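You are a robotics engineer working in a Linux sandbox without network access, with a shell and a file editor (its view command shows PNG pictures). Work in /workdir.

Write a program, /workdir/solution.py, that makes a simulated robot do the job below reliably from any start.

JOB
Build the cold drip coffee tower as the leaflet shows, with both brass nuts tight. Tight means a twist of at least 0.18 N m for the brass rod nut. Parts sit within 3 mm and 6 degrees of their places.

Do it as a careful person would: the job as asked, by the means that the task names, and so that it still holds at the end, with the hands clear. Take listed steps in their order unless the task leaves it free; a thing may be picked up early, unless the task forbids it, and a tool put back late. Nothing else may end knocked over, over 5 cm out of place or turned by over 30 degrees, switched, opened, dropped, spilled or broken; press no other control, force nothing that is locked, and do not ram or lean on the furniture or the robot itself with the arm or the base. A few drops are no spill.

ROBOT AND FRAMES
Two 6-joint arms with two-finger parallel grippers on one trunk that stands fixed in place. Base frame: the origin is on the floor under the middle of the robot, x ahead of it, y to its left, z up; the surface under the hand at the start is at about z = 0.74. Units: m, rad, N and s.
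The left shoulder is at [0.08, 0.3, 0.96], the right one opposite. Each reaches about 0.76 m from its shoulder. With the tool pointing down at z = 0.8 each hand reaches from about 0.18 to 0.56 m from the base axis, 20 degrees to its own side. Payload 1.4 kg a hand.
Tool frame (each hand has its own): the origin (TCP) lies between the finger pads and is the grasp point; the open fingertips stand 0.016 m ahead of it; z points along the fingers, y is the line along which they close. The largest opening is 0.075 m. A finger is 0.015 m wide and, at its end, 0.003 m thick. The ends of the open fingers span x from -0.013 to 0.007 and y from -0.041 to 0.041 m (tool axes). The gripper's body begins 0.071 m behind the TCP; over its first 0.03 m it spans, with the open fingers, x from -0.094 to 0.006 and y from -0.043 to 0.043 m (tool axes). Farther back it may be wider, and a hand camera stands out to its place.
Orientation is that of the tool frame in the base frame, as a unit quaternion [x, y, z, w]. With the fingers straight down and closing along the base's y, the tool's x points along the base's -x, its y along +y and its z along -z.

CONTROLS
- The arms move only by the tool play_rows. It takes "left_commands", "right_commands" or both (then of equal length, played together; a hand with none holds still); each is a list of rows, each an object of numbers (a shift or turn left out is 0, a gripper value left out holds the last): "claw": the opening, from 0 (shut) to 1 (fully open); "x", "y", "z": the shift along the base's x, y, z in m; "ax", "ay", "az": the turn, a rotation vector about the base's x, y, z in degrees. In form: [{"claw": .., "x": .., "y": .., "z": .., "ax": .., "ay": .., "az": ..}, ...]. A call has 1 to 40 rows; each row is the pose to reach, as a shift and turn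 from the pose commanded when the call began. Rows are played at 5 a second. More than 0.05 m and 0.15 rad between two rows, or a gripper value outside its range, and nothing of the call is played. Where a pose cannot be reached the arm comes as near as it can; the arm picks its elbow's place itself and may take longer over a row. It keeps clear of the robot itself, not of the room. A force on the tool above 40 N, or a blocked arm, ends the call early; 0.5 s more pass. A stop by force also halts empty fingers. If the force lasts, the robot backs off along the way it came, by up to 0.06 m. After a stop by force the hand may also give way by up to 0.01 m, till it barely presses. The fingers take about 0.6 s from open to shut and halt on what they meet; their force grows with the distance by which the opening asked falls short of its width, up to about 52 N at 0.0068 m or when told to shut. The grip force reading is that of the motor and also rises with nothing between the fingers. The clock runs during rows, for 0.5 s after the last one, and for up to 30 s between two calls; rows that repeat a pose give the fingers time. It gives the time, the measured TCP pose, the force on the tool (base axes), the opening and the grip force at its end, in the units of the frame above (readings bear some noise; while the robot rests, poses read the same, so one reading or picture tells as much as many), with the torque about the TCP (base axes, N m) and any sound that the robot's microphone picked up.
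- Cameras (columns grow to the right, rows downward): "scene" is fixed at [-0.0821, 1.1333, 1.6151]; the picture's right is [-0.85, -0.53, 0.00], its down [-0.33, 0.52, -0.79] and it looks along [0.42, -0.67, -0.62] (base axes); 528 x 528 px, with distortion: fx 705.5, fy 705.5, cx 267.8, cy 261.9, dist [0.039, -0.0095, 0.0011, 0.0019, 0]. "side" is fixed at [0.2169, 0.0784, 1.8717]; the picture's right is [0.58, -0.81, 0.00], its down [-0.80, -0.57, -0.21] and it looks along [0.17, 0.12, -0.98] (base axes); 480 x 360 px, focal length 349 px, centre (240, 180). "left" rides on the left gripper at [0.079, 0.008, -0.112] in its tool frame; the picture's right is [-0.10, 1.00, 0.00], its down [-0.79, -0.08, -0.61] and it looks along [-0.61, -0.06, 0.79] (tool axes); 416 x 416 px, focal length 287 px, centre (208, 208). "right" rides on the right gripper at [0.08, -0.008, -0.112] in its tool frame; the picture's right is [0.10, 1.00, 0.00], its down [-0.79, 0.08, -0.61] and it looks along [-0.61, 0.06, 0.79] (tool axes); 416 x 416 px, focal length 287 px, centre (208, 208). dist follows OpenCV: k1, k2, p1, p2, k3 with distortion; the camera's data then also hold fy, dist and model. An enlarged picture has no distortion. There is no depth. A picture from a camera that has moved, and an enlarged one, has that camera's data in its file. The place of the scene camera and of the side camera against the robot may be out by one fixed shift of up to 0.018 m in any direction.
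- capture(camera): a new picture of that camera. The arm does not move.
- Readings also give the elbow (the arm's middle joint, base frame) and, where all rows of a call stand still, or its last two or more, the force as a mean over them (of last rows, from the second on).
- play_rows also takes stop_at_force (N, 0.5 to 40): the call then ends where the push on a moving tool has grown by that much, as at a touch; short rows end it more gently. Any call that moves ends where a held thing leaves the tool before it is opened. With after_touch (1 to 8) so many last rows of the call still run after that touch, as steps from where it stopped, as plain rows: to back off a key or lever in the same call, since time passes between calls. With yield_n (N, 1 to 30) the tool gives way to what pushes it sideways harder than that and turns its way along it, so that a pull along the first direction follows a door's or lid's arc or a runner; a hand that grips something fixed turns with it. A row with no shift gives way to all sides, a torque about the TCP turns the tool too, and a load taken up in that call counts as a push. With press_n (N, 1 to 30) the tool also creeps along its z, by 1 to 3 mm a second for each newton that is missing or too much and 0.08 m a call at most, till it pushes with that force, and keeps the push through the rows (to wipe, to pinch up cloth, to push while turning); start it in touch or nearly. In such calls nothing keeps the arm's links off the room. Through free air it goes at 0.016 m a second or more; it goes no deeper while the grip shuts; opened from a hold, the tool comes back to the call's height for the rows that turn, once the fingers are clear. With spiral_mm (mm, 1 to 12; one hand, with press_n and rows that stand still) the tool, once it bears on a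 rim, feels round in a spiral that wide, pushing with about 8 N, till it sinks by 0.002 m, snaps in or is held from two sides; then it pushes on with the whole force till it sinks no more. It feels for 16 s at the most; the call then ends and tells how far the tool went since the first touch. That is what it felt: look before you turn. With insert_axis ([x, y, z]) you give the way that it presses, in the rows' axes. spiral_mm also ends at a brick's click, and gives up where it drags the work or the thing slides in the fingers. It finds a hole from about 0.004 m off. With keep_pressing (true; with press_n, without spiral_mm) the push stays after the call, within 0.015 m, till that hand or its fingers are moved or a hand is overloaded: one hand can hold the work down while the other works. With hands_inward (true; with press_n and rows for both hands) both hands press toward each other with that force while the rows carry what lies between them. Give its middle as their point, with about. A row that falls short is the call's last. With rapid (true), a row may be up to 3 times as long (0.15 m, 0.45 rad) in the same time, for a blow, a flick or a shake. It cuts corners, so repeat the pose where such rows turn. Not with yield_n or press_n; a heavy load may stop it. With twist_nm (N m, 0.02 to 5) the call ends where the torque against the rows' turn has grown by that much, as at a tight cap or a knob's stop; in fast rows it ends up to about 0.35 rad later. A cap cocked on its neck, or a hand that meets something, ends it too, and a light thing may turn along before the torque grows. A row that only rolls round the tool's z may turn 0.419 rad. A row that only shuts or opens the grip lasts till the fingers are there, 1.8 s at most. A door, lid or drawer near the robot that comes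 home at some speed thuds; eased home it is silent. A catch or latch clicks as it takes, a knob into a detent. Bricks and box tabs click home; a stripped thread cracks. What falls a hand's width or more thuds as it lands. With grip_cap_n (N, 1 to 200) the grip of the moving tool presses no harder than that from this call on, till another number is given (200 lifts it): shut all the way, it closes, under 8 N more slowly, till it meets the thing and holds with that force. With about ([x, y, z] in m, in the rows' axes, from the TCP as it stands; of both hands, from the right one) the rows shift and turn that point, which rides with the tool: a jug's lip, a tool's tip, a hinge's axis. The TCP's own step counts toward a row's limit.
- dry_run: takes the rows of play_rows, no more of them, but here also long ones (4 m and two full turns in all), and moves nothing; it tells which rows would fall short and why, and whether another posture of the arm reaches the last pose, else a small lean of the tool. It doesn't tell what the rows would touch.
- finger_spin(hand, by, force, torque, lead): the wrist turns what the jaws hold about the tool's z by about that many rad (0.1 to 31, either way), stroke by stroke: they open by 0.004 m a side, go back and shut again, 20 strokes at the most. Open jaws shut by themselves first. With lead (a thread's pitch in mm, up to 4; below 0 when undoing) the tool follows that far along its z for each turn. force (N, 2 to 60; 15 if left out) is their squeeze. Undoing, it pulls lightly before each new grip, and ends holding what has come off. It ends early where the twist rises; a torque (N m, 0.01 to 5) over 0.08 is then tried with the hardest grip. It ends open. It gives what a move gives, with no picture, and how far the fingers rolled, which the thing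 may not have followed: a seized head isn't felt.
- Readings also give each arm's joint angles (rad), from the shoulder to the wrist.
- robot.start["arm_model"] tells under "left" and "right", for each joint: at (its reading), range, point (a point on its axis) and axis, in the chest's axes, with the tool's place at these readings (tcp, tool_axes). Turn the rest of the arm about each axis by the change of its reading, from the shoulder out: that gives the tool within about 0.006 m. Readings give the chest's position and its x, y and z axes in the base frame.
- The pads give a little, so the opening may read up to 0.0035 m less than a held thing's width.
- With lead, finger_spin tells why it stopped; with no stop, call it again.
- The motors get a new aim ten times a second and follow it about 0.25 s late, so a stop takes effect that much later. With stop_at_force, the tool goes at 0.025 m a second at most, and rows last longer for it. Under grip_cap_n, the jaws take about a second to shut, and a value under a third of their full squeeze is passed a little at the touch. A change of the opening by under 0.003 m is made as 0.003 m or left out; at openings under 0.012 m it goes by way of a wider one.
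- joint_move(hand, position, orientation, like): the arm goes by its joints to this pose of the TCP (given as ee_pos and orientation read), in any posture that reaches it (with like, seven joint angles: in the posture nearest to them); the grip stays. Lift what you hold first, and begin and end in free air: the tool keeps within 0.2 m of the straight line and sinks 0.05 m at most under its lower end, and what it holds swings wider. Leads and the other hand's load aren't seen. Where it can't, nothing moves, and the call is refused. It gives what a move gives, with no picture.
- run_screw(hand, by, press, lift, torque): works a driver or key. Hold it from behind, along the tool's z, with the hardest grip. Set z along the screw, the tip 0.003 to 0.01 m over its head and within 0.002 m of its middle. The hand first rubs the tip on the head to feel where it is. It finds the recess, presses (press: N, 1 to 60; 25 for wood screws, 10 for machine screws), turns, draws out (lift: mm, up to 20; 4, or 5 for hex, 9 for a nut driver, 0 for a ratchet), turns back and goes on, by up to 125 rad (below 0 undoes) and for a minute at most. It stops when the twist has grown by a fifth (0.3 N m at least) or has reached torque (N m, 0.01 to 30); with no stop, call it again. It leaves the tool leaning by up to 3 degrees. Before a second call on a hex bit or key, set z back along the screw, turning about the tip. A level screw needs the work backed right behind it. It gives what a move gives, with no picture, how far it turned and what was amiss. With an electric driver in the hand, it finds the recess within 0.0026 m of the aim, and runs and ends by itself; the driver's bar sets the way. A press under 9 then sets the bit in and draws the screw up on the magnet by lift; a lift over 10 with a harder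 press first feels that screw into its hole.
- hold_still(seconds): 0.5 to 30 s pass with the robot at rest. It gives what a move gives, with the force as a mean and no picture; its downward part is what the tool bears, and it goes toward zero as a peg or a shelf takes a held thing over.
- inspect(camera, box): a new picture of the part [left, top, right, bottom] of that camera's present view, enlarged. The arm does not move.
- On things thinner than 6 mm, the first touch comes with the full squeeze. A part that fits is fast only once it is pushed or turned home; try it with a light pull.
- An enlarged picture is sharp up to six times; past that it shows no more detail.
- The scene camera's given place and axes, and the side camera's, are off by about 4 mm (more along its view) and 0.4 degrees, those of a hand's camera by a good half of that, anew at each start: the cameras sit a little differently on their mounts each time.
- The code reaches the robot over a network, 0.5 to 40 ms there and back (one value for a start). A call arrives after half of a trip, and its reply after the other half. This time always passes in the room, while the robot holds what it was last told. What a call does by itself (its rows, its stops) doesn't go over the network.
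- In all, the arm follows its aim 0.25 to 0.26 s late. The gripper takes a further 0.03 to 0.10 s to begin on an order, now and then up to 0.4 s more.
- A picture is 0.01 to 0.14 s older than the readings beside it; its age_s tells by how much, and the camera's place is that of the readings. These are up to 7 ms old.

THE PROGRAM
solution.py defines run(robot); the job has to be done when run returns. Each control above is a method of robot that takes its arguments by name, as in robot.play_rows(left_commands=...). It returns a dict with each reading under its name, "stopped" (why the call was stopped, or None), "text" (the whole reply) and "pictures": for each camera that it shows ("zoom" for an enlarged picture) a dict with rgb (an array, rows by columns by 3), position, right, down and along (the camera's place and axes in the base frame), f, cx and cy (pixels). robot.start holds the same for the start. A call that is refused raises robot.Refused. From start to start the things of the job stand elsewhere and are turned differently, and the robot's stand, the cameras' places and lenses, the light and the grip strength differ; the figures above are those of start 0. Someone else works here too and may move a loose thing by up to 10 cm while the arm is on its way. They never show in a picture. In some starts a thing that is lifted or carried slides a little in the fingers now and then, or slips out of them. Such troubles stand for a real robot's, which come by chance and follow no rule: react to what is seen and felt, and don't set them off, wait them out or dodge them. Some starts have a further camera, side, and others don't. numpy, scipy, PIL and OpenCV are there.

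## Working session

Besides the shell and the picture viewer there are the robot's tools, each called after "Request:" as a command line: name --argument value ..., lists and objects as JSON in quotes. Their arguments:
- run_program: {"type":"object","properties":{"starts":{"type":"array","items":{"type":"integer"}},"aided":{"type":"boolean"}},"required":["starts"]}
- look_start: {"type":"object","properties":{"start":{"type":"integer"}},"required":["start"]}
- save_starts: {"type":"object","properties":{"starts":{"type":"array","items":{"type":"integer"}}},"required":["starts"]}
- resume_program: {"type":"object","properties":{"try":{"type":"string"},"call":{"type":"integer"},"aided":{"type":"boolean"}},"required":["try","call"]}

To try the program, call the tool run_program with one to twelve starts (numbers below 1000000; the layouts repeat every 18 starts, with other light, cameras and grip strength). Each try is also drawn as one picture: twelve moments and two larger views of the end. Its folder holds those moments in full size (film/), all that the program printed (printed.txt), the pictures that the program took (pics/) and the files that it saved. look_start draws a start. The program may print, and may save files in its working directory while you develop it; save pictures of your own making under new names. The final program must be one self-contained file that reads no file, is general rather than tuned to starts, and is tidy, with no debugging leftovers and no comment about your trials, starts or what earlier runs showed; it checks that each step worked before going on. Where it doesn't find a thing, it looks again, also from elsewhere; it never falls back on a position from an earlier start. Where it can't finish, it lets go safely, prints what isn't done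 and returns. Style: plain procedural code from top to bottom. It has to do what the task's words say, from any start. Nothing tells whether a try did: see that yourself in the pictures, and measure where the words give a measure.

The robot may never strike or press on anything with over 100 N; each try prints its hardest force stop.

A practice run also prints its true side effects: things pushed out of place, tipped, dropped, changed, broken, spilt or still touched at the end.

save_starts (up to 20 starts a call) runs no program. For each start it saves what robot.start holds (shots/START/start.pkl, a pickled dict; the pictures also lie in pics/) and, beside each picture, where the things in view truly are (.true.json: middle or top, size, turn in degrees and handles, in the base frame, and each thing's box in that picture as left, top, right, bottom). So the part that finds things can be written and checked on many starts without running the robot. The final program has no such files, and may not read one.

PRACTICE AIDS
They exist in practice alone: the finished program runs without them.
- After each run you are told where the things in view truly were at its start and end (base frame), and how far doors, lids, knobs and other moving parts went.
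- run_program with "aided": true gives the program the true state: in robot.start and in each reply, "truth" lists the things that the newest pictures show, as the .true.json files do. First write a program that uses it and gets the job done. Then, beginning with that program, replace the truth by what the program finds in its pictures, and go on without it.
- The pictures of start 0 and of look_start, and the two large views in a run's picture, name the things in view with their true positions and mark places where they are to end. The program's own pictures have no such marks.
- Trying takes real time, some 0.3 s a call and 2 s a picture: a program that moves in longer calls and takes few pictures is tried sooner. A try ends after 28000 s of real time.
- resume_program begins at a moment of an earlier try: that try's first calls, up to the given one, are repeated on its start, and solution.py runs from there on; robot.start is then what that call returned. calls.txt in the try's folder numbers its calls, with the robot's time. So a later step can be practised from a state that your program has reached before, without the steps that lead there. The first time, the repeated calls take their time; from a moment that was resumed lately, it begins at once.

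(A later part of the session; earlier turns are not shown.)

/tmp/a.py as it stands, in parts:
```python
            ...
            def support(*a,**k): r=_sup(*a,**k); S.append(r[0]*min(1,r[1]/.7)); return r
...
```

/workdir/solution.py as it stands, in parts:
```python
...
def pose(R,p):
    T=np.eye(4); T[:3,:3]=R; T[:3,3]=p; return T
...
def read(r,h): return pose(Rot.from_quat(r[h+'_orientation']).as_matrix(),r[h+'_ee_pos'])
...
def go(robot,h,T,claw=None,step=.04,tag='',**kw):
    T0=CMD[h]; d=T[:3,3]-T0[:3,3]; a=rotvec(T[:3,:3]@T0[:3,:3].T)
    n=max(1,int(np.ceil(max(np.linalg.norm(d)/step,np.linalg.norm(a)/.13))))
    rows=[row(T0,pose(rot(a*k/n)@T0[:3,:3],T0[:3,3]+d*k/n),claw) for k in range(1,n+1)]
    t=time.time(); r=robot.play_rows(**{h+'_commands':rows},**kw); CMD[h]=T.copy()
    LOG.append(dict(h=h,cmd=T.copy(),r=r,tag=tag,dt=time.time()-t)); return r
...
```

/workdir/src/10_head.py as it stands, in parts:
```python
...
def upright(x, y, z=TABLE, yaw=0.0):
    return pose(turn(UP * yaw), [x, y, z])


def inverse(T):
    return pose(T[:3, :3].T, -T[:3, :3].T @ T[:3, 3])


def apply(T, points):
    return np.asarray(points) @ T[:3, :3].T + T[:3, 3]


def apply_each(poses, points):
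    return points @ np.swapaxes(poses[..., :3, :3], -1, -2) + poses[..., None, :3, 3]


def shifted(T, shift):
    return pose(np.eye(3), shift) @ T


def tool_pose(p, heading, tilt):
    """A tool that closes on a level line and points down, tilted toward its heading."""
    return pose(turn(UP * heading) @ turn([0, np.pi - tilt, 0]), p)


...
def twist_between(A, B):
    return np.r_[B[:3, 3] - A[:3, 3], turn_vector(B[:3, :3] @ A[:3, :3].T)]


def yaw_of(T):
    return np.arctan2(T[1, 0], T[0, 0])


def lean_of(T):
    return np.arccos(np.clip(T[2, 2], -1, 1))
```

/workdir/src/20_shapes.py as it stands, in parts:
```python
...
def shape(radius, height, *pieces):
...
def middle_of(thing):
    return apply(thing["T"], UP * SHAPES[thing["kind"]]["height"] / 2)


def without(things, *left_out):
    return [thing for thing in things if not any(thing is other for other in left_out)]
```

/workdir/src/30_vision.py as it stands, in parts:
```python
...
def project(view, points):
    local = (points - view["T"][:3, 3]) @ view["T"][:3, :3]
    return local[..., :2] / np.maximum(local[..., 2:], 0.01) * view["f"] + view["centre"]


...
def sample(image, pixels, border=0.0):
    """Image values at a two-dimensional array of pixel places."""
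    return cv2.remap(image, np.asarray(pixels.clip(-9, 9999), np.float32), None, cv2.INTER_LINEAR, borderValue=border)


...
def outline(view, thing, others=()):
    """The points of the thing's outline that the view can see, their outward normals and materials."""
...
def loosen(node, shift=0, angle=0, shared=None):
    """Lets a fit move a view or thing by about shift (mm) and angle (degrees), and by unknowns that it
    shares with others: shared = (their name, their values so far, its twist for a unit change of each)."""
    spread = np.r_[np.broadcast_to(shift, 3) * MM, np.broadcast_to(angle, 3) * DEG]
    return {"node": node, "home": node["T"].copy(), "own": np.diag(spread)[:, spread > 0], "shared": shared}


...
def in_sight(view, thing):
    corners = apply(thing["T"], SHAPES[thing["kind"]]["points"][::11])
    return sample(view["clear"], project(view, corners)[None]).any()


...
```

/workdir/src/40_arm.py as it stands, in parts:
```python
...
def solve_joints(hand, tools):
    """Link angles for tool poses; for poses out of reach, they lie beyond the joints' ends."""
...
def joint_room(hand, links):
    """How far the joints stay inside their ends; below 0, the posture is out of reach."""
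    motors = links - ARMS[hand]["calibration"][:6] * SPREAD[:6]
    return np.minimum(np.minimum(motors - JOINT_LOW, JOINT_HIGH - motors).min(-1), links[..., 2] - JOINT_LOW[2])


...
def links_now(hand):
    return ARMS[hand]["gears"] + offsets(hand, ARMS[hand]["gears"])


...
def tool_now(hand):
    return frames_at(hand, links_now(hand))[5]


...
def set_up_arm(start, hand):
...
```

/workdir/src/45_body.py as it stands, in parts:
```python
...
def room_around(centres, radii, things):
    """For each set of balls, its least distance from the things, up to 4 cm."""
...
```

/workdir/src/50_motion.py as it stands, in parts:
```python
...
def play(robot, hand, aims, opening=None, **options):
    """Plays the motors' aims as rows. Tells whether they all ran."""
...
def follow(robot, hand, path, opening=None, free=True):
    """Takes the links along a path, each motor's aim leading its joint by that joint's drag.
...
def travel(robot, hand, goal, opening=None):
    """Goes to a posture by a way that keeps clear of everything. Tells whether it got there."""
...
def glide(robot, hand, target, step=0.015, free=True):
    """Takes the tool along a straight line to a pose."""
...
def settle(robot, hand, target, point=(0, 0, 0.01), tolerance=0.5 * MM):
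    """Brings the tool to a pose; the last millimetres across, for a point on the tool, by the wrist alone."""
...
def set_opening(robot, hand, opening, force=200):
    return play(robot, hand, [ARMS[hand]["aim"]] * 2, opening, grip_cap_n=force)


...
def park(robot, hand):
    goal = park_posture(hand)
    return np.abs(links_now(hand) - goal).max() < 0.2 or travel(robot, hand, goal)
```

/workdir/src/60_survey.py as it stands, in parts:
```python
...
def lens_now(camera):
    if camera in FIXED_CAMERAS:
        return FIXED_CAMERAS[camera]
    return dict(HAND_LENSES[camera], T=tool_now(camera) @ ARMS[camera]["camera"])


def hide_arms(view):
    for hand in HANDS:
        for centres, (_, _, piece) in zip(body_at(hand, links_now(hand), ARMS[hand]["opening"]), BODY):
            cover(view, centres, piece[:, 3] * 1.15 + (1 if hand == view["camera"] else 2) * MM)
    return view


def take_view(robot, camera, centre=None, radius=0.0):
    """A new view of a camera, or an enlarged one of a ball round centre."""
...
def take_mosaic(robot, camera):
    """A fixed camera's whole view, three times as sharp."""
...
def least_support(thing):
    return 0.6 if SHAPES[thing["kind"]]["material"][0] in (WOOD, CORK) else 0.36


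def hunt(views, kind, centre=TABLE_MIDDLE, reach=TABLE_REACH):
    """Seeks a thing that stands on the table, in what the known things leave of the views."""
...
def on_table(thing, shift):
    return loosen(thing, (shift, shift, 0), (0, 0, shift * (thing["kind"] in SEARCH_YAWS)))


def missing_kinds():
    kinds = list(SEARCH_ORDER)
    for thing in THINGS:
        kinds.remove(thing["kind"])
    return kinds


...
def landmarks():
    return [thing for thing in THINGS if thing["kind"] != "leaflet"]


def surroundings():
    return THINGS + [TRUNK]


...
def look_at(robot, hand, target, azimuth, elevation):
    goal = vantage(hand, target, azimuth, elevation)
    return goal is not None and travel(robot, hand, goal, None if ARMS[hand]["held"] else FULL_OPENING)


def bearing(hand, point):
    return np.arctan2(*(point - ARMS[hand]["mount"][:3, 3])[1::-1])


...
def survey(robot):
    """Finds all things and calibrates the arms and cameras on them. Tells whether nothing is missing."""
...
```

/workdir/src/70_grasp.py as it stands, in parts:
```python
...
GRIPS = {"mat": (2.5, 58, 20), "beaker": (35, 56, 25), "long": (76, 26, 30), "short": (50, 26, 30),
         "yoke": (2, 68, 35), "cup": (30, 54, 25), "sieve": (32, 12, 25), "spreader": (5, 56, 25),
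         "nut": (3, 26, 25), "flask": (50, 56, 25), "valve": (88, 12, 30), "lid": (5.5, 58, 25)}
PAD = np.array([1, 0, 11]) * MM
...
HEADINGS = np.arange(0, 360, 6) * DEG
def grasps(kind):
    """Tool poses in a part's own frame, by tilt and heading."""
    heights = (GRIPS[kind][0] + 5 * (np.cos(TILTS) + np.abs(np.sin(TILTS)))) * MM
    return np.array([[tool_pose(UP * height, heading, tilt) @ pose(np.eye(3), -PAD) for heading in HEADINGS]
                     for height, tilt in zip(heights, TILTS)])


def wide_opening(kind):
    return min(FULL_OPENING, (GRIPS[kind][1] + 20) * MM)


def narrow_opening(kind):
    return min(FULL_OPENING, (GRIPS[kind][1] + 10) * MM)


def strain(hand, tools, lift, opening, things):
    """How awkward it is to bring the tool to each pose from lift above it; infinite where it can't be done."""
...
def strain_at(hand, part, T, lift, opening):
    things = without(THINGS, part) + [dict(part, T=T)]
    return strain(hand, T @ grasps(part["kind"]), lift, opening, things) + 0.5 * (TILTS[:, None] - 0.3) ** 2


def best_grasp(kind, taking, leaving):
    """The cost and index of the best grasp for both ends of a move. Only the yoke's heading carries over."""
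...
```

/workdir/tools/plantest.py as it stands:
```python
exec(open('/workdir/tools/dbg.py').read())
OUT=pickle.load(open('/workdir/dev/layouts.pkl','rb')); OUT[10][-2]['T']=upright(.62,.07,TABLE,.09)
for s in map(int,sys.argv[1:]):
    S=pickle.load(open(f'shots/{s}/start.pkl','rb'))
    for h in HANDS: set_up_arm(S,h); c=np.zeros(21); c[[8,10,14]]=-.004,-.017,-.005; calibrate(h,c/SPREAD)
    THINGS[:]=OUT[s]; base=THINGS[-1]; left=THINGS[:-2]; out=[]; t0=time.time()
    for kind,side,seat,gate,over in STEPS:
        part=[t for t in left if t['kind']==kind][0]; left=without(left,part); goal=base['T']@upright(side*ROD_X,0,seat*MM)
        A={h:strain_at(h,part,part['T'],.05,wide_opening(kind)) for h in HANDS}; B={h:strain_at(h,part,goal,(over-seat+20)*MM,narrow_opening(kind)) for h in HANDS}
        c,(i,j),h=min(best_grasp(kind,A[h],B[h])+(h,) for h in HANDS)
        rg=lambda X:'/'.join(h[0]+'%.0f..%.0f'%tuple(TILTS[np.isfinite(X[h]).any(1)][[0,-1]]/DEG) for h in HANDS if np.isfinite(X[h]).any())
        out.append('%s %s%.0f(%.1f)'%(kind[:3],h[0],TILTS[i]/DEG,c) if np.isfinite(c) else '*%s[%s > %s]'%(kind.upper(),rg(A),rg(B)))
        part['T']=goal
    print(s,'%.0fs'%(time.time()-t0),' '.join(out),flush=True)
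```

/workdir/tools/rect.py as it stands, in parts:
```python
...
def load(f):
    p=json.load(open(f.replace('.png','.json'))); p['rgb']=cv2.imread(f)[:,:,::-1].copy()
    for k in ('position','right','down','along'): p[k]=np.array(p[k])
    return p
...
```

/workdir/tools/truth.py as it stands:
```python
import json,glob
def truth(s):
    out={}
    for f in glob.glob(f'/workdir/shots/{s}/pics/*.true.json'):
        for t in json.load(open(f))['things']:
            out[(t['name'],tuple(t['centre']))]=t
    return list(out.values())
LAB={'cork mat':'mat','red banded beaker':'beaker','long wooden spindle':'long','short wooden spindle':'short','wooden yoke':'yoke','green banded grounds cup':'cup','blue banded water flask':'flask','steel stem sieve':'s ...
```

```bash
cd /workdir; cat > src/65_watch.py <<'E'
# ---------------------------------------------------------------- keeping track of the parts

def can_see(camera, thing):
    lens = lens_now(camera)
    view = hide_arms(dict(lens, camera=camera, clear=np.ones(lens["size"][::-1], np.uint8)))
    points = outline(view, thing, surroundings())[0]
    return len(points) > 0 and sample(view["clear"], project(view, points)[None]).sum() > 15


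def watch(robot, thing, centre, radius):
    """Views of a ball round centre, from every camera that has some of the thing in sight."""
    return [take_view(robot, camera, centre, radius) for camera in (*HANDS, *FIXED_CAMERAS) if can_see(camera, thing)]


def refit(views, thing, freedom, reaches=(6, 4, 2.5, 1.5, 1.5)):
    """Fits a thing anew while the other things steady the views. Tells how well the views bear it out."""
    loose = [loosen(view, *((1.5, 0.2) if view["camera"] in HANDS else (0.5, 0))) for view in views]
    fit(views, landmarks(), loose + [freedom], reaches, surroundings())
    return support(views, thing, surroundings(), 1.2)[0]


def in_the_air(thing, shift=3, lean=3):
    return loosen(thing, shift, (lean, lean, lean * (thing["kind"] in SEARCH_YAWS)))


def arm_error(views, hand, point):
    """By how much the hand truly stands off its reckoned place, near a point."""
    for view in views:
        if view["camera"] == hand:
            return apply(view["T"] @ inverse(lens_now(hand)["T"]), point) - point
    return np.zeros(3)


def find_again(views, part, reach):
    """Seeks a part on the table round its last place."""
    THINGS[:] = without(THINGS, part)
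    found = hunt(views, part["kind"], np.r_[part["T"][:2, 3], TABLE], reach)
    part.update(found or {})
    THINGS.append(part)
    return found is not None


def notice_moves(views, centre):
    """Follows loose parts near centre that someone has moved."""
    for part in [t for t in THINGS if t["loose"] and np.linalg.norm(t["T"][:3, 3] - centre) < 0.25]:
        share, visible = support(views, part, surroundings(), 3)
        if visible > 0.5 and share < least_support(part):
            find_again(views, part, 0.12)


def search_for(robot, part):
    """Looks for a lost part with all cameras, and then from other places."""
    centre = np.r_[part["T"][:2, 3], TABLE]
    views = [take_view(robot, camera, centre, 0.2) for camera in (*HANDS, *FIXED_CAMERAS)]
    if find_again(views, part, 0.15):
        return True
    for hand in HANDS:
        park(robot, hand)
    views = [take_mosaic(robot, camera) for camera in FIXED_CAMERAS]
    for hand in sorted(HANDS, key=lambda h: -SIDE[h] * centre[1]):
        if find_again(views, part, 2 * TABLE_REACH):
            return True
        for aside in (-0.9, 0.0, 0.9):
            if look_at(robot, hand, centre, bearing(hand, centre) + aside, 1.0):
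                views.append(take_view(robot, hand))
        park(robot, hand)
    return find_again(views, part, 2 * TABLE_REACH)


E
cat >> src/70_grasp.py <<'E'
def hover_height(kind):
    return max(0.04, SHAPES[kind]["height"] - GRIPS[kind][0] * MM + 0.02)


def free_spots(part):
    """Poses on the table, in front of the base and beside it, where the part would stand well clear of all else."""
    base = the("base")["T"][:3, 3]
    spots = [upright(x, y, TABLE, RANDOM.uniform(0, np.pi)) for x in base[0] + np.arange(-0.19, 0.13, 0.035)
             for y in base[1] + np.arange(-0.45, 0.46, 0.035)]
    points = SHAPES[part["kind"]]["points"][::7]
    room = room_around(apply_each(np.array(spots), points), 0.0, without(surroundings(), part))
    edge = base[0] - 0.22 + SHAPES[part["kind"]]["radius"]
    return [T for T, free in zip(spots, room) if free > 0.03 and T[0, 3] > edge]


def plan_move(part, place):
    """The hand and grasp with which to take a part, and where to bring it: to its place if one grasp
    serves both ends, else to a spot on the table where it can be taken anew. None if there is no way."""
    kind = part["kind"]
    taking = {hand: strain_at(hand, part, part["T"], hover_height(kind), wide_opening(kind)) for hand in HANDS}
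    for drop in place["drops"]:
        leaving = {hand: strain_at(hand, part, shifted(place["T"], UP * drop), place["over"] + 0.02 - drop,
                                   narrow_opening(kind)) for hand in HANDS}
        cost, index, hand = min(best_grasp(kind, taking[hand], leaving[hand]) + (hand,) for hand in HANDS)
        if cost < 6:
            return hand, grasps(kind)[index], place
        takers, leavers = ([hand for hand in HANDS if costs[hand].min() < 6] for costs in (taking, leaving))
        if not (takers and leavers):
            continue
        shoulders = np.array([ARMS[min(HANDS, key=lambda h: costs[h].min())]["mount"][:2, 3] for costs in (taking, leaving)])
        spots = sorted(free_spots(part), key=lambda T: np.abs(np.linalg.norm(T[:2, 3] - shoulders, axis=1) - 0.46).max()
                       + RANDOM.uniform(0, 0.1))
        plans = []
        for T in spots[:20]:
            between = {hand: strain_at(hand, part, T, hover_height(kind), wide_opening(kind)) for hand in {*takers, *leavers}}
            cost, index, hand = min(best_grasp(kind, taking[hand], between[hand]) + (hand,) for hand in takers)
            onward = min(best_grasp(kind, between[h], leaving[h])[0] for h in leavers)
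            if np.isfinite(cost) and onward < 5.5:
                plans.append((cost + 2 * onward, hand, grasps(kind)[index], table_place(T)))
            if len(plans) == 4:
                break
        if plans:
            return min(plans, key=lambda plan: plan[0])[1:]
    return None


def table_place(T):
    return {"T": T, "gate": 0.0, "over": 0.015, "drops": [0.0], "final": False}


E
cat > src/80_steps.py <<'E'
# ---------------------------------------------------------------- taking and placing

def holding(hand):
    part = ARMS[hand]["held"]
    return part is not None and ARMS[hand]["opening"] > 0.35 * GRIPS[part["kind"]][1] * MM


def pick(robot, hand, part, grasp):
    """Takes a part up. Tells whether the hand then holds it."""
    arm, kind, expected = ARMS[hand], part["kind"], part["T"]
    hover = hover_height(kind)
    if not travel(robot, hand, solve_joints(hand, shifted(expected @ grasp, UP * hover)), wide_opening(kind)):
        return False
    views = watch(robot, part, middle_of(part), 0.16)
    notice_moves(views, expected[:3, 3])
    for height in (SHAPES[kind]["height"] - (GRIPS[kind][0] - 5) * MM, 0.0):
        if refit(views, part, on_table(part, 5)) < least_support(part):
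            part["lost"] = True
        if part.get("lost") or np.linalg.norm(twist_between(expected, part["T"]) * [1, 1, 1, 0, 0, 0.1]) > 0.01:
            glide(robot, hand, shifted(expected @ grasp, UP * hover))
            return False
        error = arm_error(views, hand, middle_of(part))
        settle(robot, hand, shifted(part["T"] @ grasp, UP * height - error), PAD, 0.8 * MM)
        if height:
            views = [take_view(robot, hand)]
    set_opening(robot, hand, 0, GRIPS[kind][2])
    arm["held"], arm["grip"] = part, inverse(tool_now(hand)) @ shifted(part["T"], -error)
    arm["grip"][1, 3] = 0
    glide(robot, hand, shifted(tool_now(hand), UP * hover), 0.01, free=False)
    return holding(hand)


def sight_load(robot, hand, centre):
    """Measures how the held part lies against the things round it. Tells whether it was seen."""
    arm = ARMS[hand]
    part = arm["held"]
    views = watch(robot, part, centre, 0.11)
    share = refit(views, part, in_the_air(part))
    if share > least_support(part):
        arm["grip"] = inverse(tool_now(hand)) @ part["T"]
    part["T"] = tool_now(hand) @ arm["grip"]
    return share > least_support(part)


def plan_placing(hand, place):
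    """The easiest of the held part's like poses at its place, and how far over that it is let go."""
    part = ARMS[hand]["held"]
    yaws = (0, np.pi) if part["kind"] == "yoke" else HEADINGS
    goals = np.array([place["T"] @ upright(0, 0, 0, yaw) for yaw in yaws])
    for drop in place["drops"]:
        costs = strain(hand, shifted(goals, UP * drop) @ inverse(ARMS[hand]["grip"]), place["over"] + 0.015 - drop,
                       narrow_opening(part["kind"]), without(THINGS, part))
        if np.isfinite(costs.min()):
            return goals[costs.argmin()], drop
    return None, 0.0


def hold_at(robot, hand, goal, height, tolerance):
    grip = ARMS[hand]["grip"]
    return settle(robot, hand, shifted(goal, UP * height) @ inverse(grip), grip[:3, 3], tolerance) and holding(hand)


def line_up(robot, hand, place):
    """Brings the held part just over the mouth of its fit. Returns its goal and drop, or None."""
    part = ARMS[hand]["held"]
    goal, drop = plan_placing(hand, place)
    if goal is None:
        return None
    above = shifted(goal, UP * (place["over"] + 0.02)) @ inverse(ARMS[hand]["grip"])
    if not (travel(robot, hand, solve_joints(hand, above)) and holding(hand)):
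        return None
    mouth = goal[:3, 3] + UP * place["over"]
    for look in range(5):
        if not sight_load(robot, hand, mouth):
            return None
        miss = twist_between(part["T"], goal)
        if look and np.linalg.norm(miss * [1, 1, 0, 0.02, 0.02, 0.06 * (part["kind"] == "yoke")]) < 1.5 * MM:
            break
        if not hold_at(robot, hand, goal, place["over"] + 5 * MM, 0.5 * MM):
            return None
    return (goal, drop) if hold_at(robot, hand, goal, place["gate"] + 5 * MM, 0.5 * MM) else None


def lower(robot, hand, goal, height):
    """Lowers the held part to a height over its goal, stirring it gently where it catches."""
    part, grip = ARMS[hand]["held"], inverse(ARMS[hand]["grip"])
    for push in (2, 5, 8, 10, 12):
        tool = shifted(goal, UP * (height - push * MM)) @ grip
        if push < 8:
            glide(robot, hand, tool, 0.004 if part["T"][2, 3] - goal[2, 3] - height < 0.02 else 0.008, free=False)
        else:
            stirs = [shifted(tool, 0.4 * push * MM * np.array([np.cos(a), np.sin(a), 0])) for a in np.arange(9) * np.pi / 4]
            follow(robot, hand, solve_joints(hand, np.array(stirs + [tool])), free=False)
        if not holding(hand):
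            return False
        if part["T"][2, 3] - goal[2, 3] < height + 1.5 * MM:
            return True
    return False


def let_go(robot, hand, lift):
    """Opens the hand and draws it up and away."""
    arm = ARMS[hand]
    kind, arm["held"] = arm["held"]["kind"], None
    play(robot, hand, [arm["gears"]])
    set_opening(robot, hand, narrow_opening(kind))
    glide(robot, hand, shifted(tool_now(hand), UP * lift), 0.012)


def put(robot, hand, place):
    """Sets the held part into a place and lets go. Tells whether it got that far."""
    part = ARMS[hand]["held"]
    for _ in range(3):
        lined_up = line_up(robot, hand, place)
        if not lined_up:
            return False
        goal, drop = lined_up
        heights = [*np.arange(place["gate"] - 0.008, drop + 0.008, -0.035), drop]
        if part["kind"] == "nut" and place["final"]:
            part["tight"] = screw_on(robot, hand, goal)
            break
        if all(lower(robot, hand, goal, height) for height in heights):
            break
        if not holding(hand):
            return False
        glide(robot, hand, shifted(goal, UP * (place["over"] + 0.015)) @ inverse(ARMS[hand]["grip"]), 0.01, free=False)
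    else:
        return False
    let_go(robot, hand, max(0.03, min(place["over"] - drop, TABLE + ROD_TOP + 0.03 - tool_now(hand)[2, 3])))
    return True


def seated(robot, part, place):
    """Looks at a part that has been let go. Tells whether it sits in its place."""
    views = watch(robot, part, middle_of(part), 0.11)
    if refit(views, part, in_the_air(part)) < least_support(part):
        part["lost"] = True
        return False
    return np.linalg.norm(middle_of(part) - middle_of(dict(part, T=place["T"]))) < 3 * MM and lean_of(part["T"]) < 5 * DEG


def screw_on(robot, hand, goal):
    raise SystemExit


E
cat > src/90_run.py <<'E'
# ---------------------------------------------------------------- the job

# The leaflet's steps: the kind of part, its place along the base, and three heights of its foot (mm):
# when seated, where it has to find its way into its fit, and where it clears what is already there.
STEPS = (("mat", 0, 18, 22, 22), ("beaker", 0, 27, 27, 27), ("long", 1, 18, 200, 200), ("long", -1, 18, 200, 200),
         ("yoke", 0, 106, 200, 200), ("cup", 0, 101, 116, 116), ("sieve", 0, 104, 120, 157),
         ("spreader", 0, 152, 157, 157), ("short", 1, 116, 200, 200), ("short", -1, 116, 200, 200),
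         ("yoke", 0, 178, 200, 200), ("nut", 1, 188, 200, 200), ("nut", -1, 188, 200, 200),
         ("flask", 0, 173, 188, 204), ("valve", 0, 176, 192, 259), ("lid", 0, 254, 280, 280))


def the(kind):
    return next(thing for thing in THINGS if thing["kind"] == kind)


def do_step(robot, kind, side, seat, gate, over):
    """Brings one part to its place on the tower. Tells whether it is seen to sit there."""
    place = {"T": the("base")["T"] @ upright(side * ROD_X, 0, seat * MM), "final": True,
             "gate": (gate - seat) * MM, "over": (over - seat) * MM,
             "drops": [drop * MM for drop in (0, 3, 8, 16, 30) if drop <= gate - seat]}
    part = min((thing for thing in THINGS if thing["kind"] == kind and thing["loose"]),
               key=lambda thing: -side * apply(inverse(place["T"]), thing["T"][:3, 3])[0])
    for _ in range(8):
        if part.pop("lost", False) and not search_for(robot, part):
            return False
        plan = plan_move(part, place)
        if plan is None:
            return False
        hand, grasp, target = plan
        park(robot, OTHER[hand])
        if pick(robot, hand, part, grasp) and put(robot, hand, target):
            if seated(robot, part, target) and target is place:
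                part["loose"] = False
                return True
            if target is place:
                part["loose"] = False
                return True
        elif ARMS[hand]["held"]:
            return False
    return False


def run(robot):
    if not survey(robot):
        print("Nothing built. Not found:", ", ".join(missing_kinds()))
        return
    for number, step in enumerate(STEPS):
        if not do_step(robot, *step):
            print("Not done:", ", ".join(kind for kind, *_ in STEPS[number:]))
            break
    for hand in HANDS:
        park(robot, hand)
E
cat > dev/hooks.py <<'E'


# ================================================================ DEV HOOKS
import pickle, time, os, traceback, copy
np.set_printoptions(precision=1, suppress=True, linewidth=200)
DEV = dict(calls=0, t=0.0, n=0, truth=[], log=[], moves=[], step=-1, t0=time.time(), last=None)
def log(*a):
    DEV['log'].append('%4d %5.0f ' % (DEV['calls'], DEV['t']) + ' '.join(str(x) for x in a))
class Spy:
    def __init__(s, r): s.r = r; s.start = r.start; s.Refused = r.Refused
    def __getattr__(s, name):
        def call(**kw):
            rep = getattr(s.r, name)(**kw); DEV['calls'] += 1; DEV['t'] = rep.get('t', DEV['t']); DEV['truth'] = rep.get('truth') or DEV['truth']
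            if 'left_ee_pos' in rep: DEV['last'] = rep
            if rep.get('stopped'): log('STOPPED', rep['stopped'])
            for k in rep:
                if 'sound' in k or 'hear' in k: log('SOUND', rep[k])
            for line in rep.get('text', '').splitlines():
                if any(w in line.lower() for w in ('sound', 'hear', 'thud', 'crack', 'short', 'click')) and 'spindle' not in line: log('TEXT', line[:200])
            return rep
        return call
def hook(name):
    def deco(f):
        g = globals()[name]
        globals()[name] = lambda *a, **k: f(g, *a, **k)
    return deco
def overlay(views, tag, size=520):
    ims = []
    for view in views:
        k = size / view['rgb'].shape[0]
        I = cv2.resize(np.clip(view['rgb'], 0, 255).astype(np.uint8), None, fx=k, fy=k)
        for t in THINGS:
            if in_sight(view, t):
                for p in project(view, outline(view, t, surroundings())[0]):
                    if abs(p).max() < 5000: cv2.circle(I, tuple((((p + .5) * k - .5) * 16).round().astype(int)), 8, (255, 0, 255), -1, cv2.LINE_AA, 4)
        c = cv2.resize(view['clear'], I.shape[1::-1], interpolation=0); I[cv2.morphologyEx(c, cv2.MORPH_GRADIENT, np.ones((2, 2))) > 0] = (255, 255, 0)
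        ims.append(I)
    if ims: cv2.imwrite('o%04d_%s.jpg' % (DEV['calls'], tag), np.hstack(ims)[:, :, ::-1])
def rel(T):
    L = inverse(the('base')['T']) @ T
    return '%s lean %s yaw %.1f' % (L[:3, 3] / MM, L[:2, 2] / DEG, yaw_of(L) / DEG)
def slim(v): return {k: x for k, x in v.items() if k not in ('rgb', 'maps')} | dict(T=v['T'].copy(), clear=np.packbits(v['clear']))
@hook('make_view')
def _(g, picture, camera):
    return dict(g(picture, camera), jpg=cv2.imencode('.jpg', np.clip(picture['rgb'], 0, 255).astype(np.uint8), [1, 95, cv2.IMWRITE_JPEG_SAMPLING_FACTOR, cv2.IMWRITE_JPEG_SAMPLING_FACTOR_444])[1])
def dump(tag, views, thing=None):
    pickle.dump(dict(views=[slim(v) for v in views], things=THINGS, thing=thing, tint=TABLE_TINT, arms=ARMS, truth=DEV['truth']), open('v%04d_%s.pkl' % (DEV['calls'], tag), 'wb'))
@hook('watch')
def _(g, robot, thing, *a, **k):
    views = g(robot, thing, *a, **k); dump(thing['kind'], views, thing); return views
@hook('refit')
def _(g, views, thing, *a, **k):
    T0 = thing['T'].copy(); V0 = [v['T'].copy() for v in views]; r = g(views, thing, *a, **k); p = middle_of(thing)
    log(' refit', thing['kind'], '%.2f' % r, rel(thing['T']), 'moved', twist_between(T0, thing['T']) / [MM, MM, MM, DEG, DEG, DEG],
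        *['%s %.2f/%.1f %s' % (v['camera'][:2], *support([v], thing, surroundings(), 1.2), (apply(v['T'] @ inverse(T), p) - p) / MM) for v, T in zip(views, V0)])
    overlay(views, thing['kind']); return r
@hook('settle')
def _(g, robot, hand, target, point=(0, 0, .01), *a, **k):
    n = DEV['calls']; r = g(robot, hand, target, point, *a, **k); P = pose(np.eye(3), point)
    log(' settle', DEV['calls'] - n, twist_between(target @ P, tool_now(hand) @ P) / [MM, MM, MM, DEG, DEG, DEG]); return r
@hook('follow')
def _(g, robot, hand, path, opening=None, free=True):
    q0 = links_now(hand); d0 = ARMS[hand]['drag'].copy(); l0 = ARMS[hand]['aim'] - ARMS[hand]['gears']; r = g(robot, hand, path, opening, free)
    DEV['moves'].append(dict(call=DEV['calls'], hand=hand, q0=q0, path=np.array(path), q1=links_now(hand), drag=d0, lag0=l0, lag=ARMS[hand]['aim'] - ARMS[hand]['gears'], free=free)); return r
@hook('lower')
def _(g, robot, hand, goal, height):
    n = DEV['calls']; part = ARMS[hand]['held']; r = g(robot, hand, goal, height)
    log(' lower to %.0f' % (height / MM), r, DEV['calls'] - n, twist_between(goal, part['T']) / [MM, MM, MM, DEG, DEG, DEG], 'F', DEV['last'][hand + '_force']); return r
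@hook('set_opening')
def _(g, robot, hand, *a):
    r = g(robot, hand, *a); log(' opening', a, ARMS[hand]['opening'], DEV['last'][hand + '_grasp_force']); return r
@hook('plan_move')
def _(g, part, place):
    t = time.time(); r = g(part, place)
    log('plan', part['kind'], part['T'][:3, 3] / MM, r and (r[0], 'tilt %.0f' % (180 - lean_of(part['T'] @ r[1]) / DEG), r[2]['final']), '%.1fs' % (time.time() - t)); return r
for _name in ('pick', 'put', 'seated', 'search_for', 'find_again', 'travel', 'line_up', 'register', 'plan_placing'):
    @hook(_name)
    def _(g, *a, _name=_name, **k):
        r = g(*a, **k)
        if _name == 'plan_placing':
            if r[0] is None or r[1]: log(_name, r[0] is not None, r[1])
        elif not r or _name not in ('travel', 'line_up', 'register'): log(_name, bool(r))
        return r
@hook('take_stock')
def _(g, views):
    log('stock before', missing_kinds(), *['%s %.2f' % (t['kind'][:4], support(views, t, surroundings(), 1.2)[0]) for t in THINGS], 'real %.0f' % (time.time() - DEV['t0']))
    g(views); log('stock after', missing_kinds()); DEV['views'] = views
def checkpoint():
    pickle.dump((ARMS, THINGS, TABLE_TINT, FIXED_CAMERAS, HAND_LENSES, DEV['step'], DEV['calls']), open('state%02d.pkl' % (DEV['step'] + 1), 'wb'))
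    open('log.txt', 'w').write('\n'.join(DEV['log']) + '\n')
@hook('survey')
def _(g, robot):
    if RESUME:
        a, t, c, f, h, DEV['skip'], DEV['calls'] = pickle.loads(RESUME)
        ARMS.update(a); THINGS[:] = t; TABLE_TINT.update(c); FIXED_CAMERAS.update(f); HAND_LENSES.update(h); return True
    r = g(robot); dump('survey', DEV.pop('views'))
    for hand in HANDS: log('cal', hand, ARMS[hand]['calibration'] * SPREAD * 1e3)
    log('base', *[(t['T'][:2, 3] / MM, round(yaw_of(t['T']) / DEG, 1)) for t in THINGS if not t['loose']], list(FIXED_CAMERAS))
    checkpoint(); return r
@hook('do_step')
def _(g, robot, *a):
    DEV['step'] += 1
    if DEV['step'] <= DEV.get('skip', -1): return True
    if DEV['step'] >= STOP: raise SystemExit
    log('==== STEP', DEV['step'], a, 'real %.0f' % (time.time() - DEV['t0'])); r = g(robot, *a); checkpoint(); return r
@hook('run')
def _(g, robot):
    try: g(Spy(robot))
    except SystemExit: pass
    except Exception: log(traceback.format_exc()); print(traceback.format_exc()[-600:])
    log('end real %.0f' % (time.time() - DEV['t0'])); print('step', DEV['step'], DEV['log'][-1])
    open('log.txt', 'w').write('\n'.join(DEV['log']) + '\n'); pickle.dump(DEV['moves'], open('moves.pkl', 'wb'))
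E
cat > tools/build.sh <<'E'
#!/bin/bash
# build.sh final | build.sh dev [stop step] [state.pkl] [extra hook file]
cd /workdir; cat src/*.py > solution.py
if [ "$1" != final ]; then
  cat dev/hooks.py >> solution.py
  echo "STOP = ${2:-99}" >> solution.py
  python3 -c "import sys,base64;f='$3';print('import base64\nRESUME =', 'base64.b64decode(%r)'%base64.b64encode(open(f,'rb').read()) if f not in ('','-') else None)" >> solution.py
  [ -n "$4" ] && cat $4 >> solution.py
fi
python3 -c "import solution" && wc -l solution.py
E
chmod +x tools/build.sh; tools/build.sh dev
```

```text
1686 solution.py
```

Request:
run_program --starts '[0,4]' --aided true

```text
start 0: the program ran to its end; ended at 20 s after 37 calls; force stops 0; side effects: none; picture: runs/008_start0/film.png
truly, at the start (base frame, m): cork mat middle [0.546, 0.322, 0.744], turned -111.0 degrees; red banded beaker middle [0.597, -0.145, 0.772], turned 15.0 degrees; long wooden spindle middle [0.659, 0.527, 0.784], turned -102.0 degrees; short wooden spindle middle [0.592, 0.489, 0.771], turned -59.0 degrees; wooden yoke middle [0.51, 0.418, 0.745], turned 2.0 degrees; long wooden spindle middle [0.565, 0.009, 0.784], turned 18.0 degrees; short wooden spindle middle [0.462, -0.238, 0.771], turned -68.0 degrees; wooden yoke middle [0.368, -0.077, 0.745], turned 49.0 degrees; green banded grounds cup middle [0.317, 0.277, 0.768], turned -31.0 degrees; blue banded water flask middle [0.413, 0.587, 0.783], turned -97.0 degrees; steel stem sieve middle [0.248, 0.128, 0.761], turned 31.0 degrees; white drip spreader middle [0.363, -0.332, 0.747], turned 176.0 degrees; blue drip valve middle [0.585, 0.192, 0.792], turned 74.0 degrees; wooden flask lid middle [0.337, 0.438, 0.747], turned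 -150.0 degrees; brass rod nut middle [0.405, 0.319, 0.748], turned 169.0 degrees; brass rod nut middle [0.31, 0.134, 0.748], turned -83.0 degrees
truly, at the end (base frame, m): cork mat middle [0.546, 0.322, 0.744], turned -111.0 degrees; red banded beaker middle [0.597, -0.145, 0.772], turned 15.0 degrees; long wooden spindle middle [0.659, 0.527, 0.784], turned -102.0 degrees; short wooden spindle middle [0.592, 0.489, 0.771], turned -59.0 degrees; wooden yoke middle [0.51, 0.418, 0.745], turned 2.0 degrees; long wooden spindle middle [0.565, 0.009, 0.784], turned 18.0 degrees; short wooden spindle middle [0.462, -0.238, 0.771], turned -68.0 degrees; wooden yoke middle [0.368, -0.077, 0.745], turned 49.0 degrees; green banded grounds cup middle [0.317, 0.277, 0.768], turned -31.0 degrees; blue banded water flask middle [0.413, 0.587, 0.783], turned -97.0 degrees; steel stem sieve middle [0.248, 0.128, 0.761], turned 31.0 degrees; white drip spreader middle [0.363, -0.332, 0.747], turned 176.0 degrees; blue drip valve middle [0.585, 0.192, 0.792], turned 74.0 degrees; wooden flask lid middle [0.337, 0.438, 0.747], turned -150.0 degrees; brass rod nut middle [0.31, 0.134, 0.748], turned -83.0 degrees
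low
    done = play(robot, hand, aims + aims[-1:], opening)
  File "solution.py", line 853, in play
    reply = robot.play_rows(**{hand + "_commands": rows}, **options)
  File "solution.py", line 1584, in call
    rep = getattr(s.r, name)(**kw); DEV['calls'] += 1; DEV['t'] = rep.get('t', DEV['t']); DEV['truth'] = rep.get('truth') or DEV['truth']
           ~~~~~~~~~~~~^^
Refused: row 9 steps farther than a row can; nothing moved

step -1   36    20 end real 30

start 4: the program ran to its end; ended at 20 s after 37 calls; force stops 0; side effects: none; picture: runs/008_start4/film.png
truly, at the start (base frame, m): cork mat middle [0.515, 0.509, 0.744], turned -33.0 degrees; red banded beaker middle [0.545, -0.423, 0.772], turned -155.0 degrees; long wooden spindle middle [0.559, 0.327, 0.784], turned -139.0 degrees; short wooden spindle middle [0.553, 0.134, 0.771], turned 12.0 degrees; wooden yoke middle [0.557, 0.228, 0.745], turned -9.0 degrees; long wooden spindle middle [0.41, -0.263, 0.784], turned 108.0 degrees; short wooden spindle middle [0.618, -0.226, 0.771], turned 131.0 degrees; wooden yoke middle [0.483, -0.171, 0.745], turned -94.0 degrees; green banded grounds cup middle [0.319, 0.286, 0.768], turned 165.0 degrees; blue banded water flask middle [0.746, 0.312, 0.783], turned 34.0 degrees; steel stem sieve middle [0.356, 0.162, 0.761], turned -134.0 degrees; white drip spreader middle [0.351, -0.358, 0.747], turned 71.0 degrees; blue drip valve middle [0.555, -0.184, 0.792], turned -88.0 degrees; wooden flask lid middle [0.398, 0.47, 0.747], turned -145.0 degrees; brass rod nut middle [0.348, 0.073, 0.748], turned 174.0 degrees; brass rod nut middle [0.347, -0.007, 0.748], turned -112.0 degrees
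truly, at the end (base frame, m): cork mat middle [0.515, 0.509, 0.744], turned -33.0 degrees; red banded beaker middle [0.545, -0.423, 0.772], turned -155.0 degrees; long wooden spindle middle [0.559, 0.327, 0.784], turned -139.0 degrees; short wooden spindle middle [0.553, 0.134, 0.771], turned 12.0 degrees; wooden yoke middle [0.557, 0.228, 0.745], turned -9.0 degrees; long wooden spindle middle [0.41, -0.263, 0.784], turned 108.0 degrees; short wooden spindle middle [0.618, -0.226, 0.771], turned 131.0 degrees; wooden yoke middle [0.483, -0.171, 0.745], turned -94.0 degrees; green banded grounds cup middle [0.319, 0.286, 0.768], turned 165.0 degrees; blue banded water flask middle [0.746, 0.312, 0.783], turned 34.0 degrees; steel stem sieve middle [0.356, 0.162, 0.761], turned -134.0 degrees; white drip spreader middle [0.351, -0.358, 0.747], turned 71.0 degrees; blue drip valve middle [0.555, -0.184, 0.792], turned -88.0 degrees; wooden flask lid middle [0.398, 0.47, 0.747], turned -145.0 degrees; brass rod nut middle [0.348, 0.073, 0.748], turned 174.0 degrees; brass rod nut middle [0.347, -0.007, 0.748], turned -112.0 degrees
low
    done = play(robot, hand, aims + aims[-1:], opening)
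  File "solution.py", line 853, in play
    reply = robot.play_rows(**{hand + "_commands": rows}, **options)
  File "solution.py", line 1584, in call
    rep = getattr(s.r, name)(**kw); DEV['calls'] += 1; DEV['t'] = rep.get('t', DEV['t']); DEV['truth'] = rep.get('truth') or DEV['truth']
           ~~~~~~~~~~~~^^
Refused: row 8 steps farther than a row can; nothing moved

step -1   36    20 end real 31
```

```bash
cd /workdir; wc -l src/*; tail -3 runs/008_start0/calls.txt | cut -c1-600; cat > /tmp/a.py <<'E'
exec(open('/workdir/tools/dbg.py').read())
np.set_printoptions(precision=3)
S=pickle.load(open(f'shots/0/start.pkl','rb'))
for h in HANDS: set_up_arm(S,h)
class R:
    def play_rows(s,**k):
        rows=np.array([[0]*6]+[[r[x] for x in ("x", "y", "z", "ax", "ay", "az")] for r in k['left_commands']])*[1,1,1,DEG,DEG,DEG]
        d=np.diff(rows,axis=0); print(len(d),np.linalg.norm(d[:,:3],axis=1).max(),np.linalg.norm(d[:,3:],axis=1).max(),np.linalg.norm(d[:,3:],axis=1).argmax()); return {'stopped':None}
def take_readings(r): ARMS['left']['gears']=ARMS['left']['aim']
park(R(),'left')
for x, y, z, heading, tilt in OVERLOOKS:
    q=solve_joints('left',tool_pose([x,y,z],heading*DEG,tilt*DEG)); print(q,joint_room('left',q),end=' '); travel(R(),'left',q)
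E
python3 /tmp/a.py
```

```text
   82 src/10_head.py
  160 src/20_shapes.py
  331 src/30_vision.py
  139 src/40_arm.py
  112 src/45_body.py
  130 src/50_motion.py
  250 src/60_survey.py
   69 src/65_watch.py
  101 src/70_grasp.py
  145 src/80_steps.py
   52 src/90_run.py
 1571 total
34 18.7 s capture
35 19.5 s play_rows
36 19.6 s capture
16 0.03282852062217154 0.11255642447575093 11
[0.918 0.256 1.283 1.52  0.026 0.306] 0.00028663011103446934 11 0.021268901461657014 0.11012126514317372 2
[0.601 0.917 0.24  1.755 0.127 0.499] -0.23491895960274478 9 0.035361558314653756 0.10234042481183905 4
[0.45  0.94  0.24  1.831 0.472 1.291] -0.3113288393345015 12 0.015605592024379366 0.12098365895449048 4
[ 0.218 -0.022  1.608  1.556  0.     0.305] -0.03598875950326663 12 0.03270474112412543 0.11577830646143779 7
[0.018 0.609 0.761 1.57  0.243 0.866] -0.05023981356337526 11 0.030801431590833313 0.11589154703175161 2
[-0.114  0.139  1.416  1.552  0.171  1.367] -0.03164124945655811 9 0.023684787873186758 0.11194892067857624 4
[-0.625  0.144  1.419  1.508 -0.051 -0.623] 0.011703100518744236 17 0.014914469308459086 0.11445969383551981 12
[-0.509  0.561  0.757  1.336 -0.034 -0.064] 0.18405991786857046 9 0.03396843338673319 0.11114934756512113 4
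[-0.323  0.454  0.999  1.591 -0.243 -1.184] -0.0709582861217315 15 0.017622720423274642 0.11893633255099438 10
```

```bash
cd /workdir; head -20 runs/008_start0/log.txt | cut -c1-300; cat runs/008_start0/calls.txt | tr '\n' ';'; head -5 runs/008_start4/log.txt | cut -c1-300
```

```text
  25    16 TEXT left hand out of reach, approached as far as the arm can: row 2 (row 2: joint 4 at its end (1 is at the shoulder); short by 0.03 m and 0.07 rad)
  27    16 TEXT left hand out of reach, approached as far as the arm can: row 1 (row 1: joint 4 at its end (1 is at the shoulder); short by 0.032 m and 0.087 rad)
  29    17 TEXT left hand out of reach, approached as far as the arm can: row 1 (row 1: joint 4 at its end (1 is at the shoulder); short by 0.018 m and 0.087 rad)
  31    18 TEXT left hand out of reach, approached as far as the arm can: row 1 (row 1: joint 4 at its end (1 is at the shoulder); short by 0.025 m and 0.087 rad)
  33    19 TEXT left hand out of reach, approached as far as the arm can: row 1 (row 1: joint 4 at its end (1 is at the shoulder); short by 0.024 m and 0.087 rad)
  35    20 TEXT left hand out of reach, approached as far as the arm can: row 1 (row 1: joint 4 at its end (1 is at the shoulder); short by 0.011 m and 0.07 rad)
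  36    20 Traceback (most recent call last):
  File "solution.py", line 1679, in _
    try: g(Spy(robot))
         ~^^^^^^^^^^^^
  File "solution.py", line 1563, in run
    if not survey(robot):
           ~~~~~~^^^^^^^
  File "solution.py", line 1596, in <lambda>
    globals()[name] = lambda *a, **k: f(g, *a, **k)
                                      ~^^^^^^^^^^^^
  File "solution.py", line 1667, in _
    r = g(robot); dump('survey', DEV.pop('views'))
  File "solution.py", line 1167, in survey
    views = [take_mosaic(robot, camera) for camera in sorted(FIXED_CAMERAS)] + sweep(robot, "left") + sweep(robot, "right")
1 0.8 s joint_move;2 4.6 s play_rows;3 5.4 s joint_move;4 9.1 s play_rows;5 9.2 s inspect;6 9.2 s inspect;7 9.2 s inspect;8 9.3 s inspect;9 9.3 s inspect;10 9.3 s inspect;11 9.4 s inspect;12 9.4 s inspect;13 9.4 s inspect;14 10.8 s inspect;15 10.8 s inspect;16 10.8 s inspect;17 10.8 s inspect;18 10.9 s inspect;19 10.9 s inspect;20 10.9 s inspect;21 11.0 s inspect;22 11.0 s inspect;23 14.5 s play_rows;24 14.5 s capture;25 15.5 s play_rows;26 15.5 s capture;27 16.3 s play_rows;28 16.3 s capture;29 17.1 s play_rows;30 17.1 s capture;31 17.9 s play_rows;32 17.9 s capture;33 18.7 s play_rows;34 18.7 s capture;35 19.5 s play_rows;36 19.6 s capture;  25    16 TEXT left hand out of reach, approached as far as the arm can: row 2 (row 2: joint 4 at its end (1 is at the shoulder); short by 0.03 m and 0.07 rad)
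  27    16 TEXT left hand out of reach, approached as far as the arm can: row 1 (row 1: joint 4 at its end (1 is at the shoulder); short by 0.029 m and 0.087 rad)
  29    17 TEXT left hand out of reach, approached as far as the arm can: row 1 (row 1: joint 4 at its end (1 is at the shoulder); short by 0.018 m and 0.087 rad)
  31    18 TEXT left hand out of reach, approached as far as the arm can: row 1 (row 1: joint 4 at its end (1 is at the shoulder); short by 0.022 m and 0.087 rad)
  33    19 TEXT left hand out of reach, approached as far as the arm can: row 1 (row 1: joint 4 at its end (1 is at the shoulder); short by 0.025 m and 0.087 rad)
```

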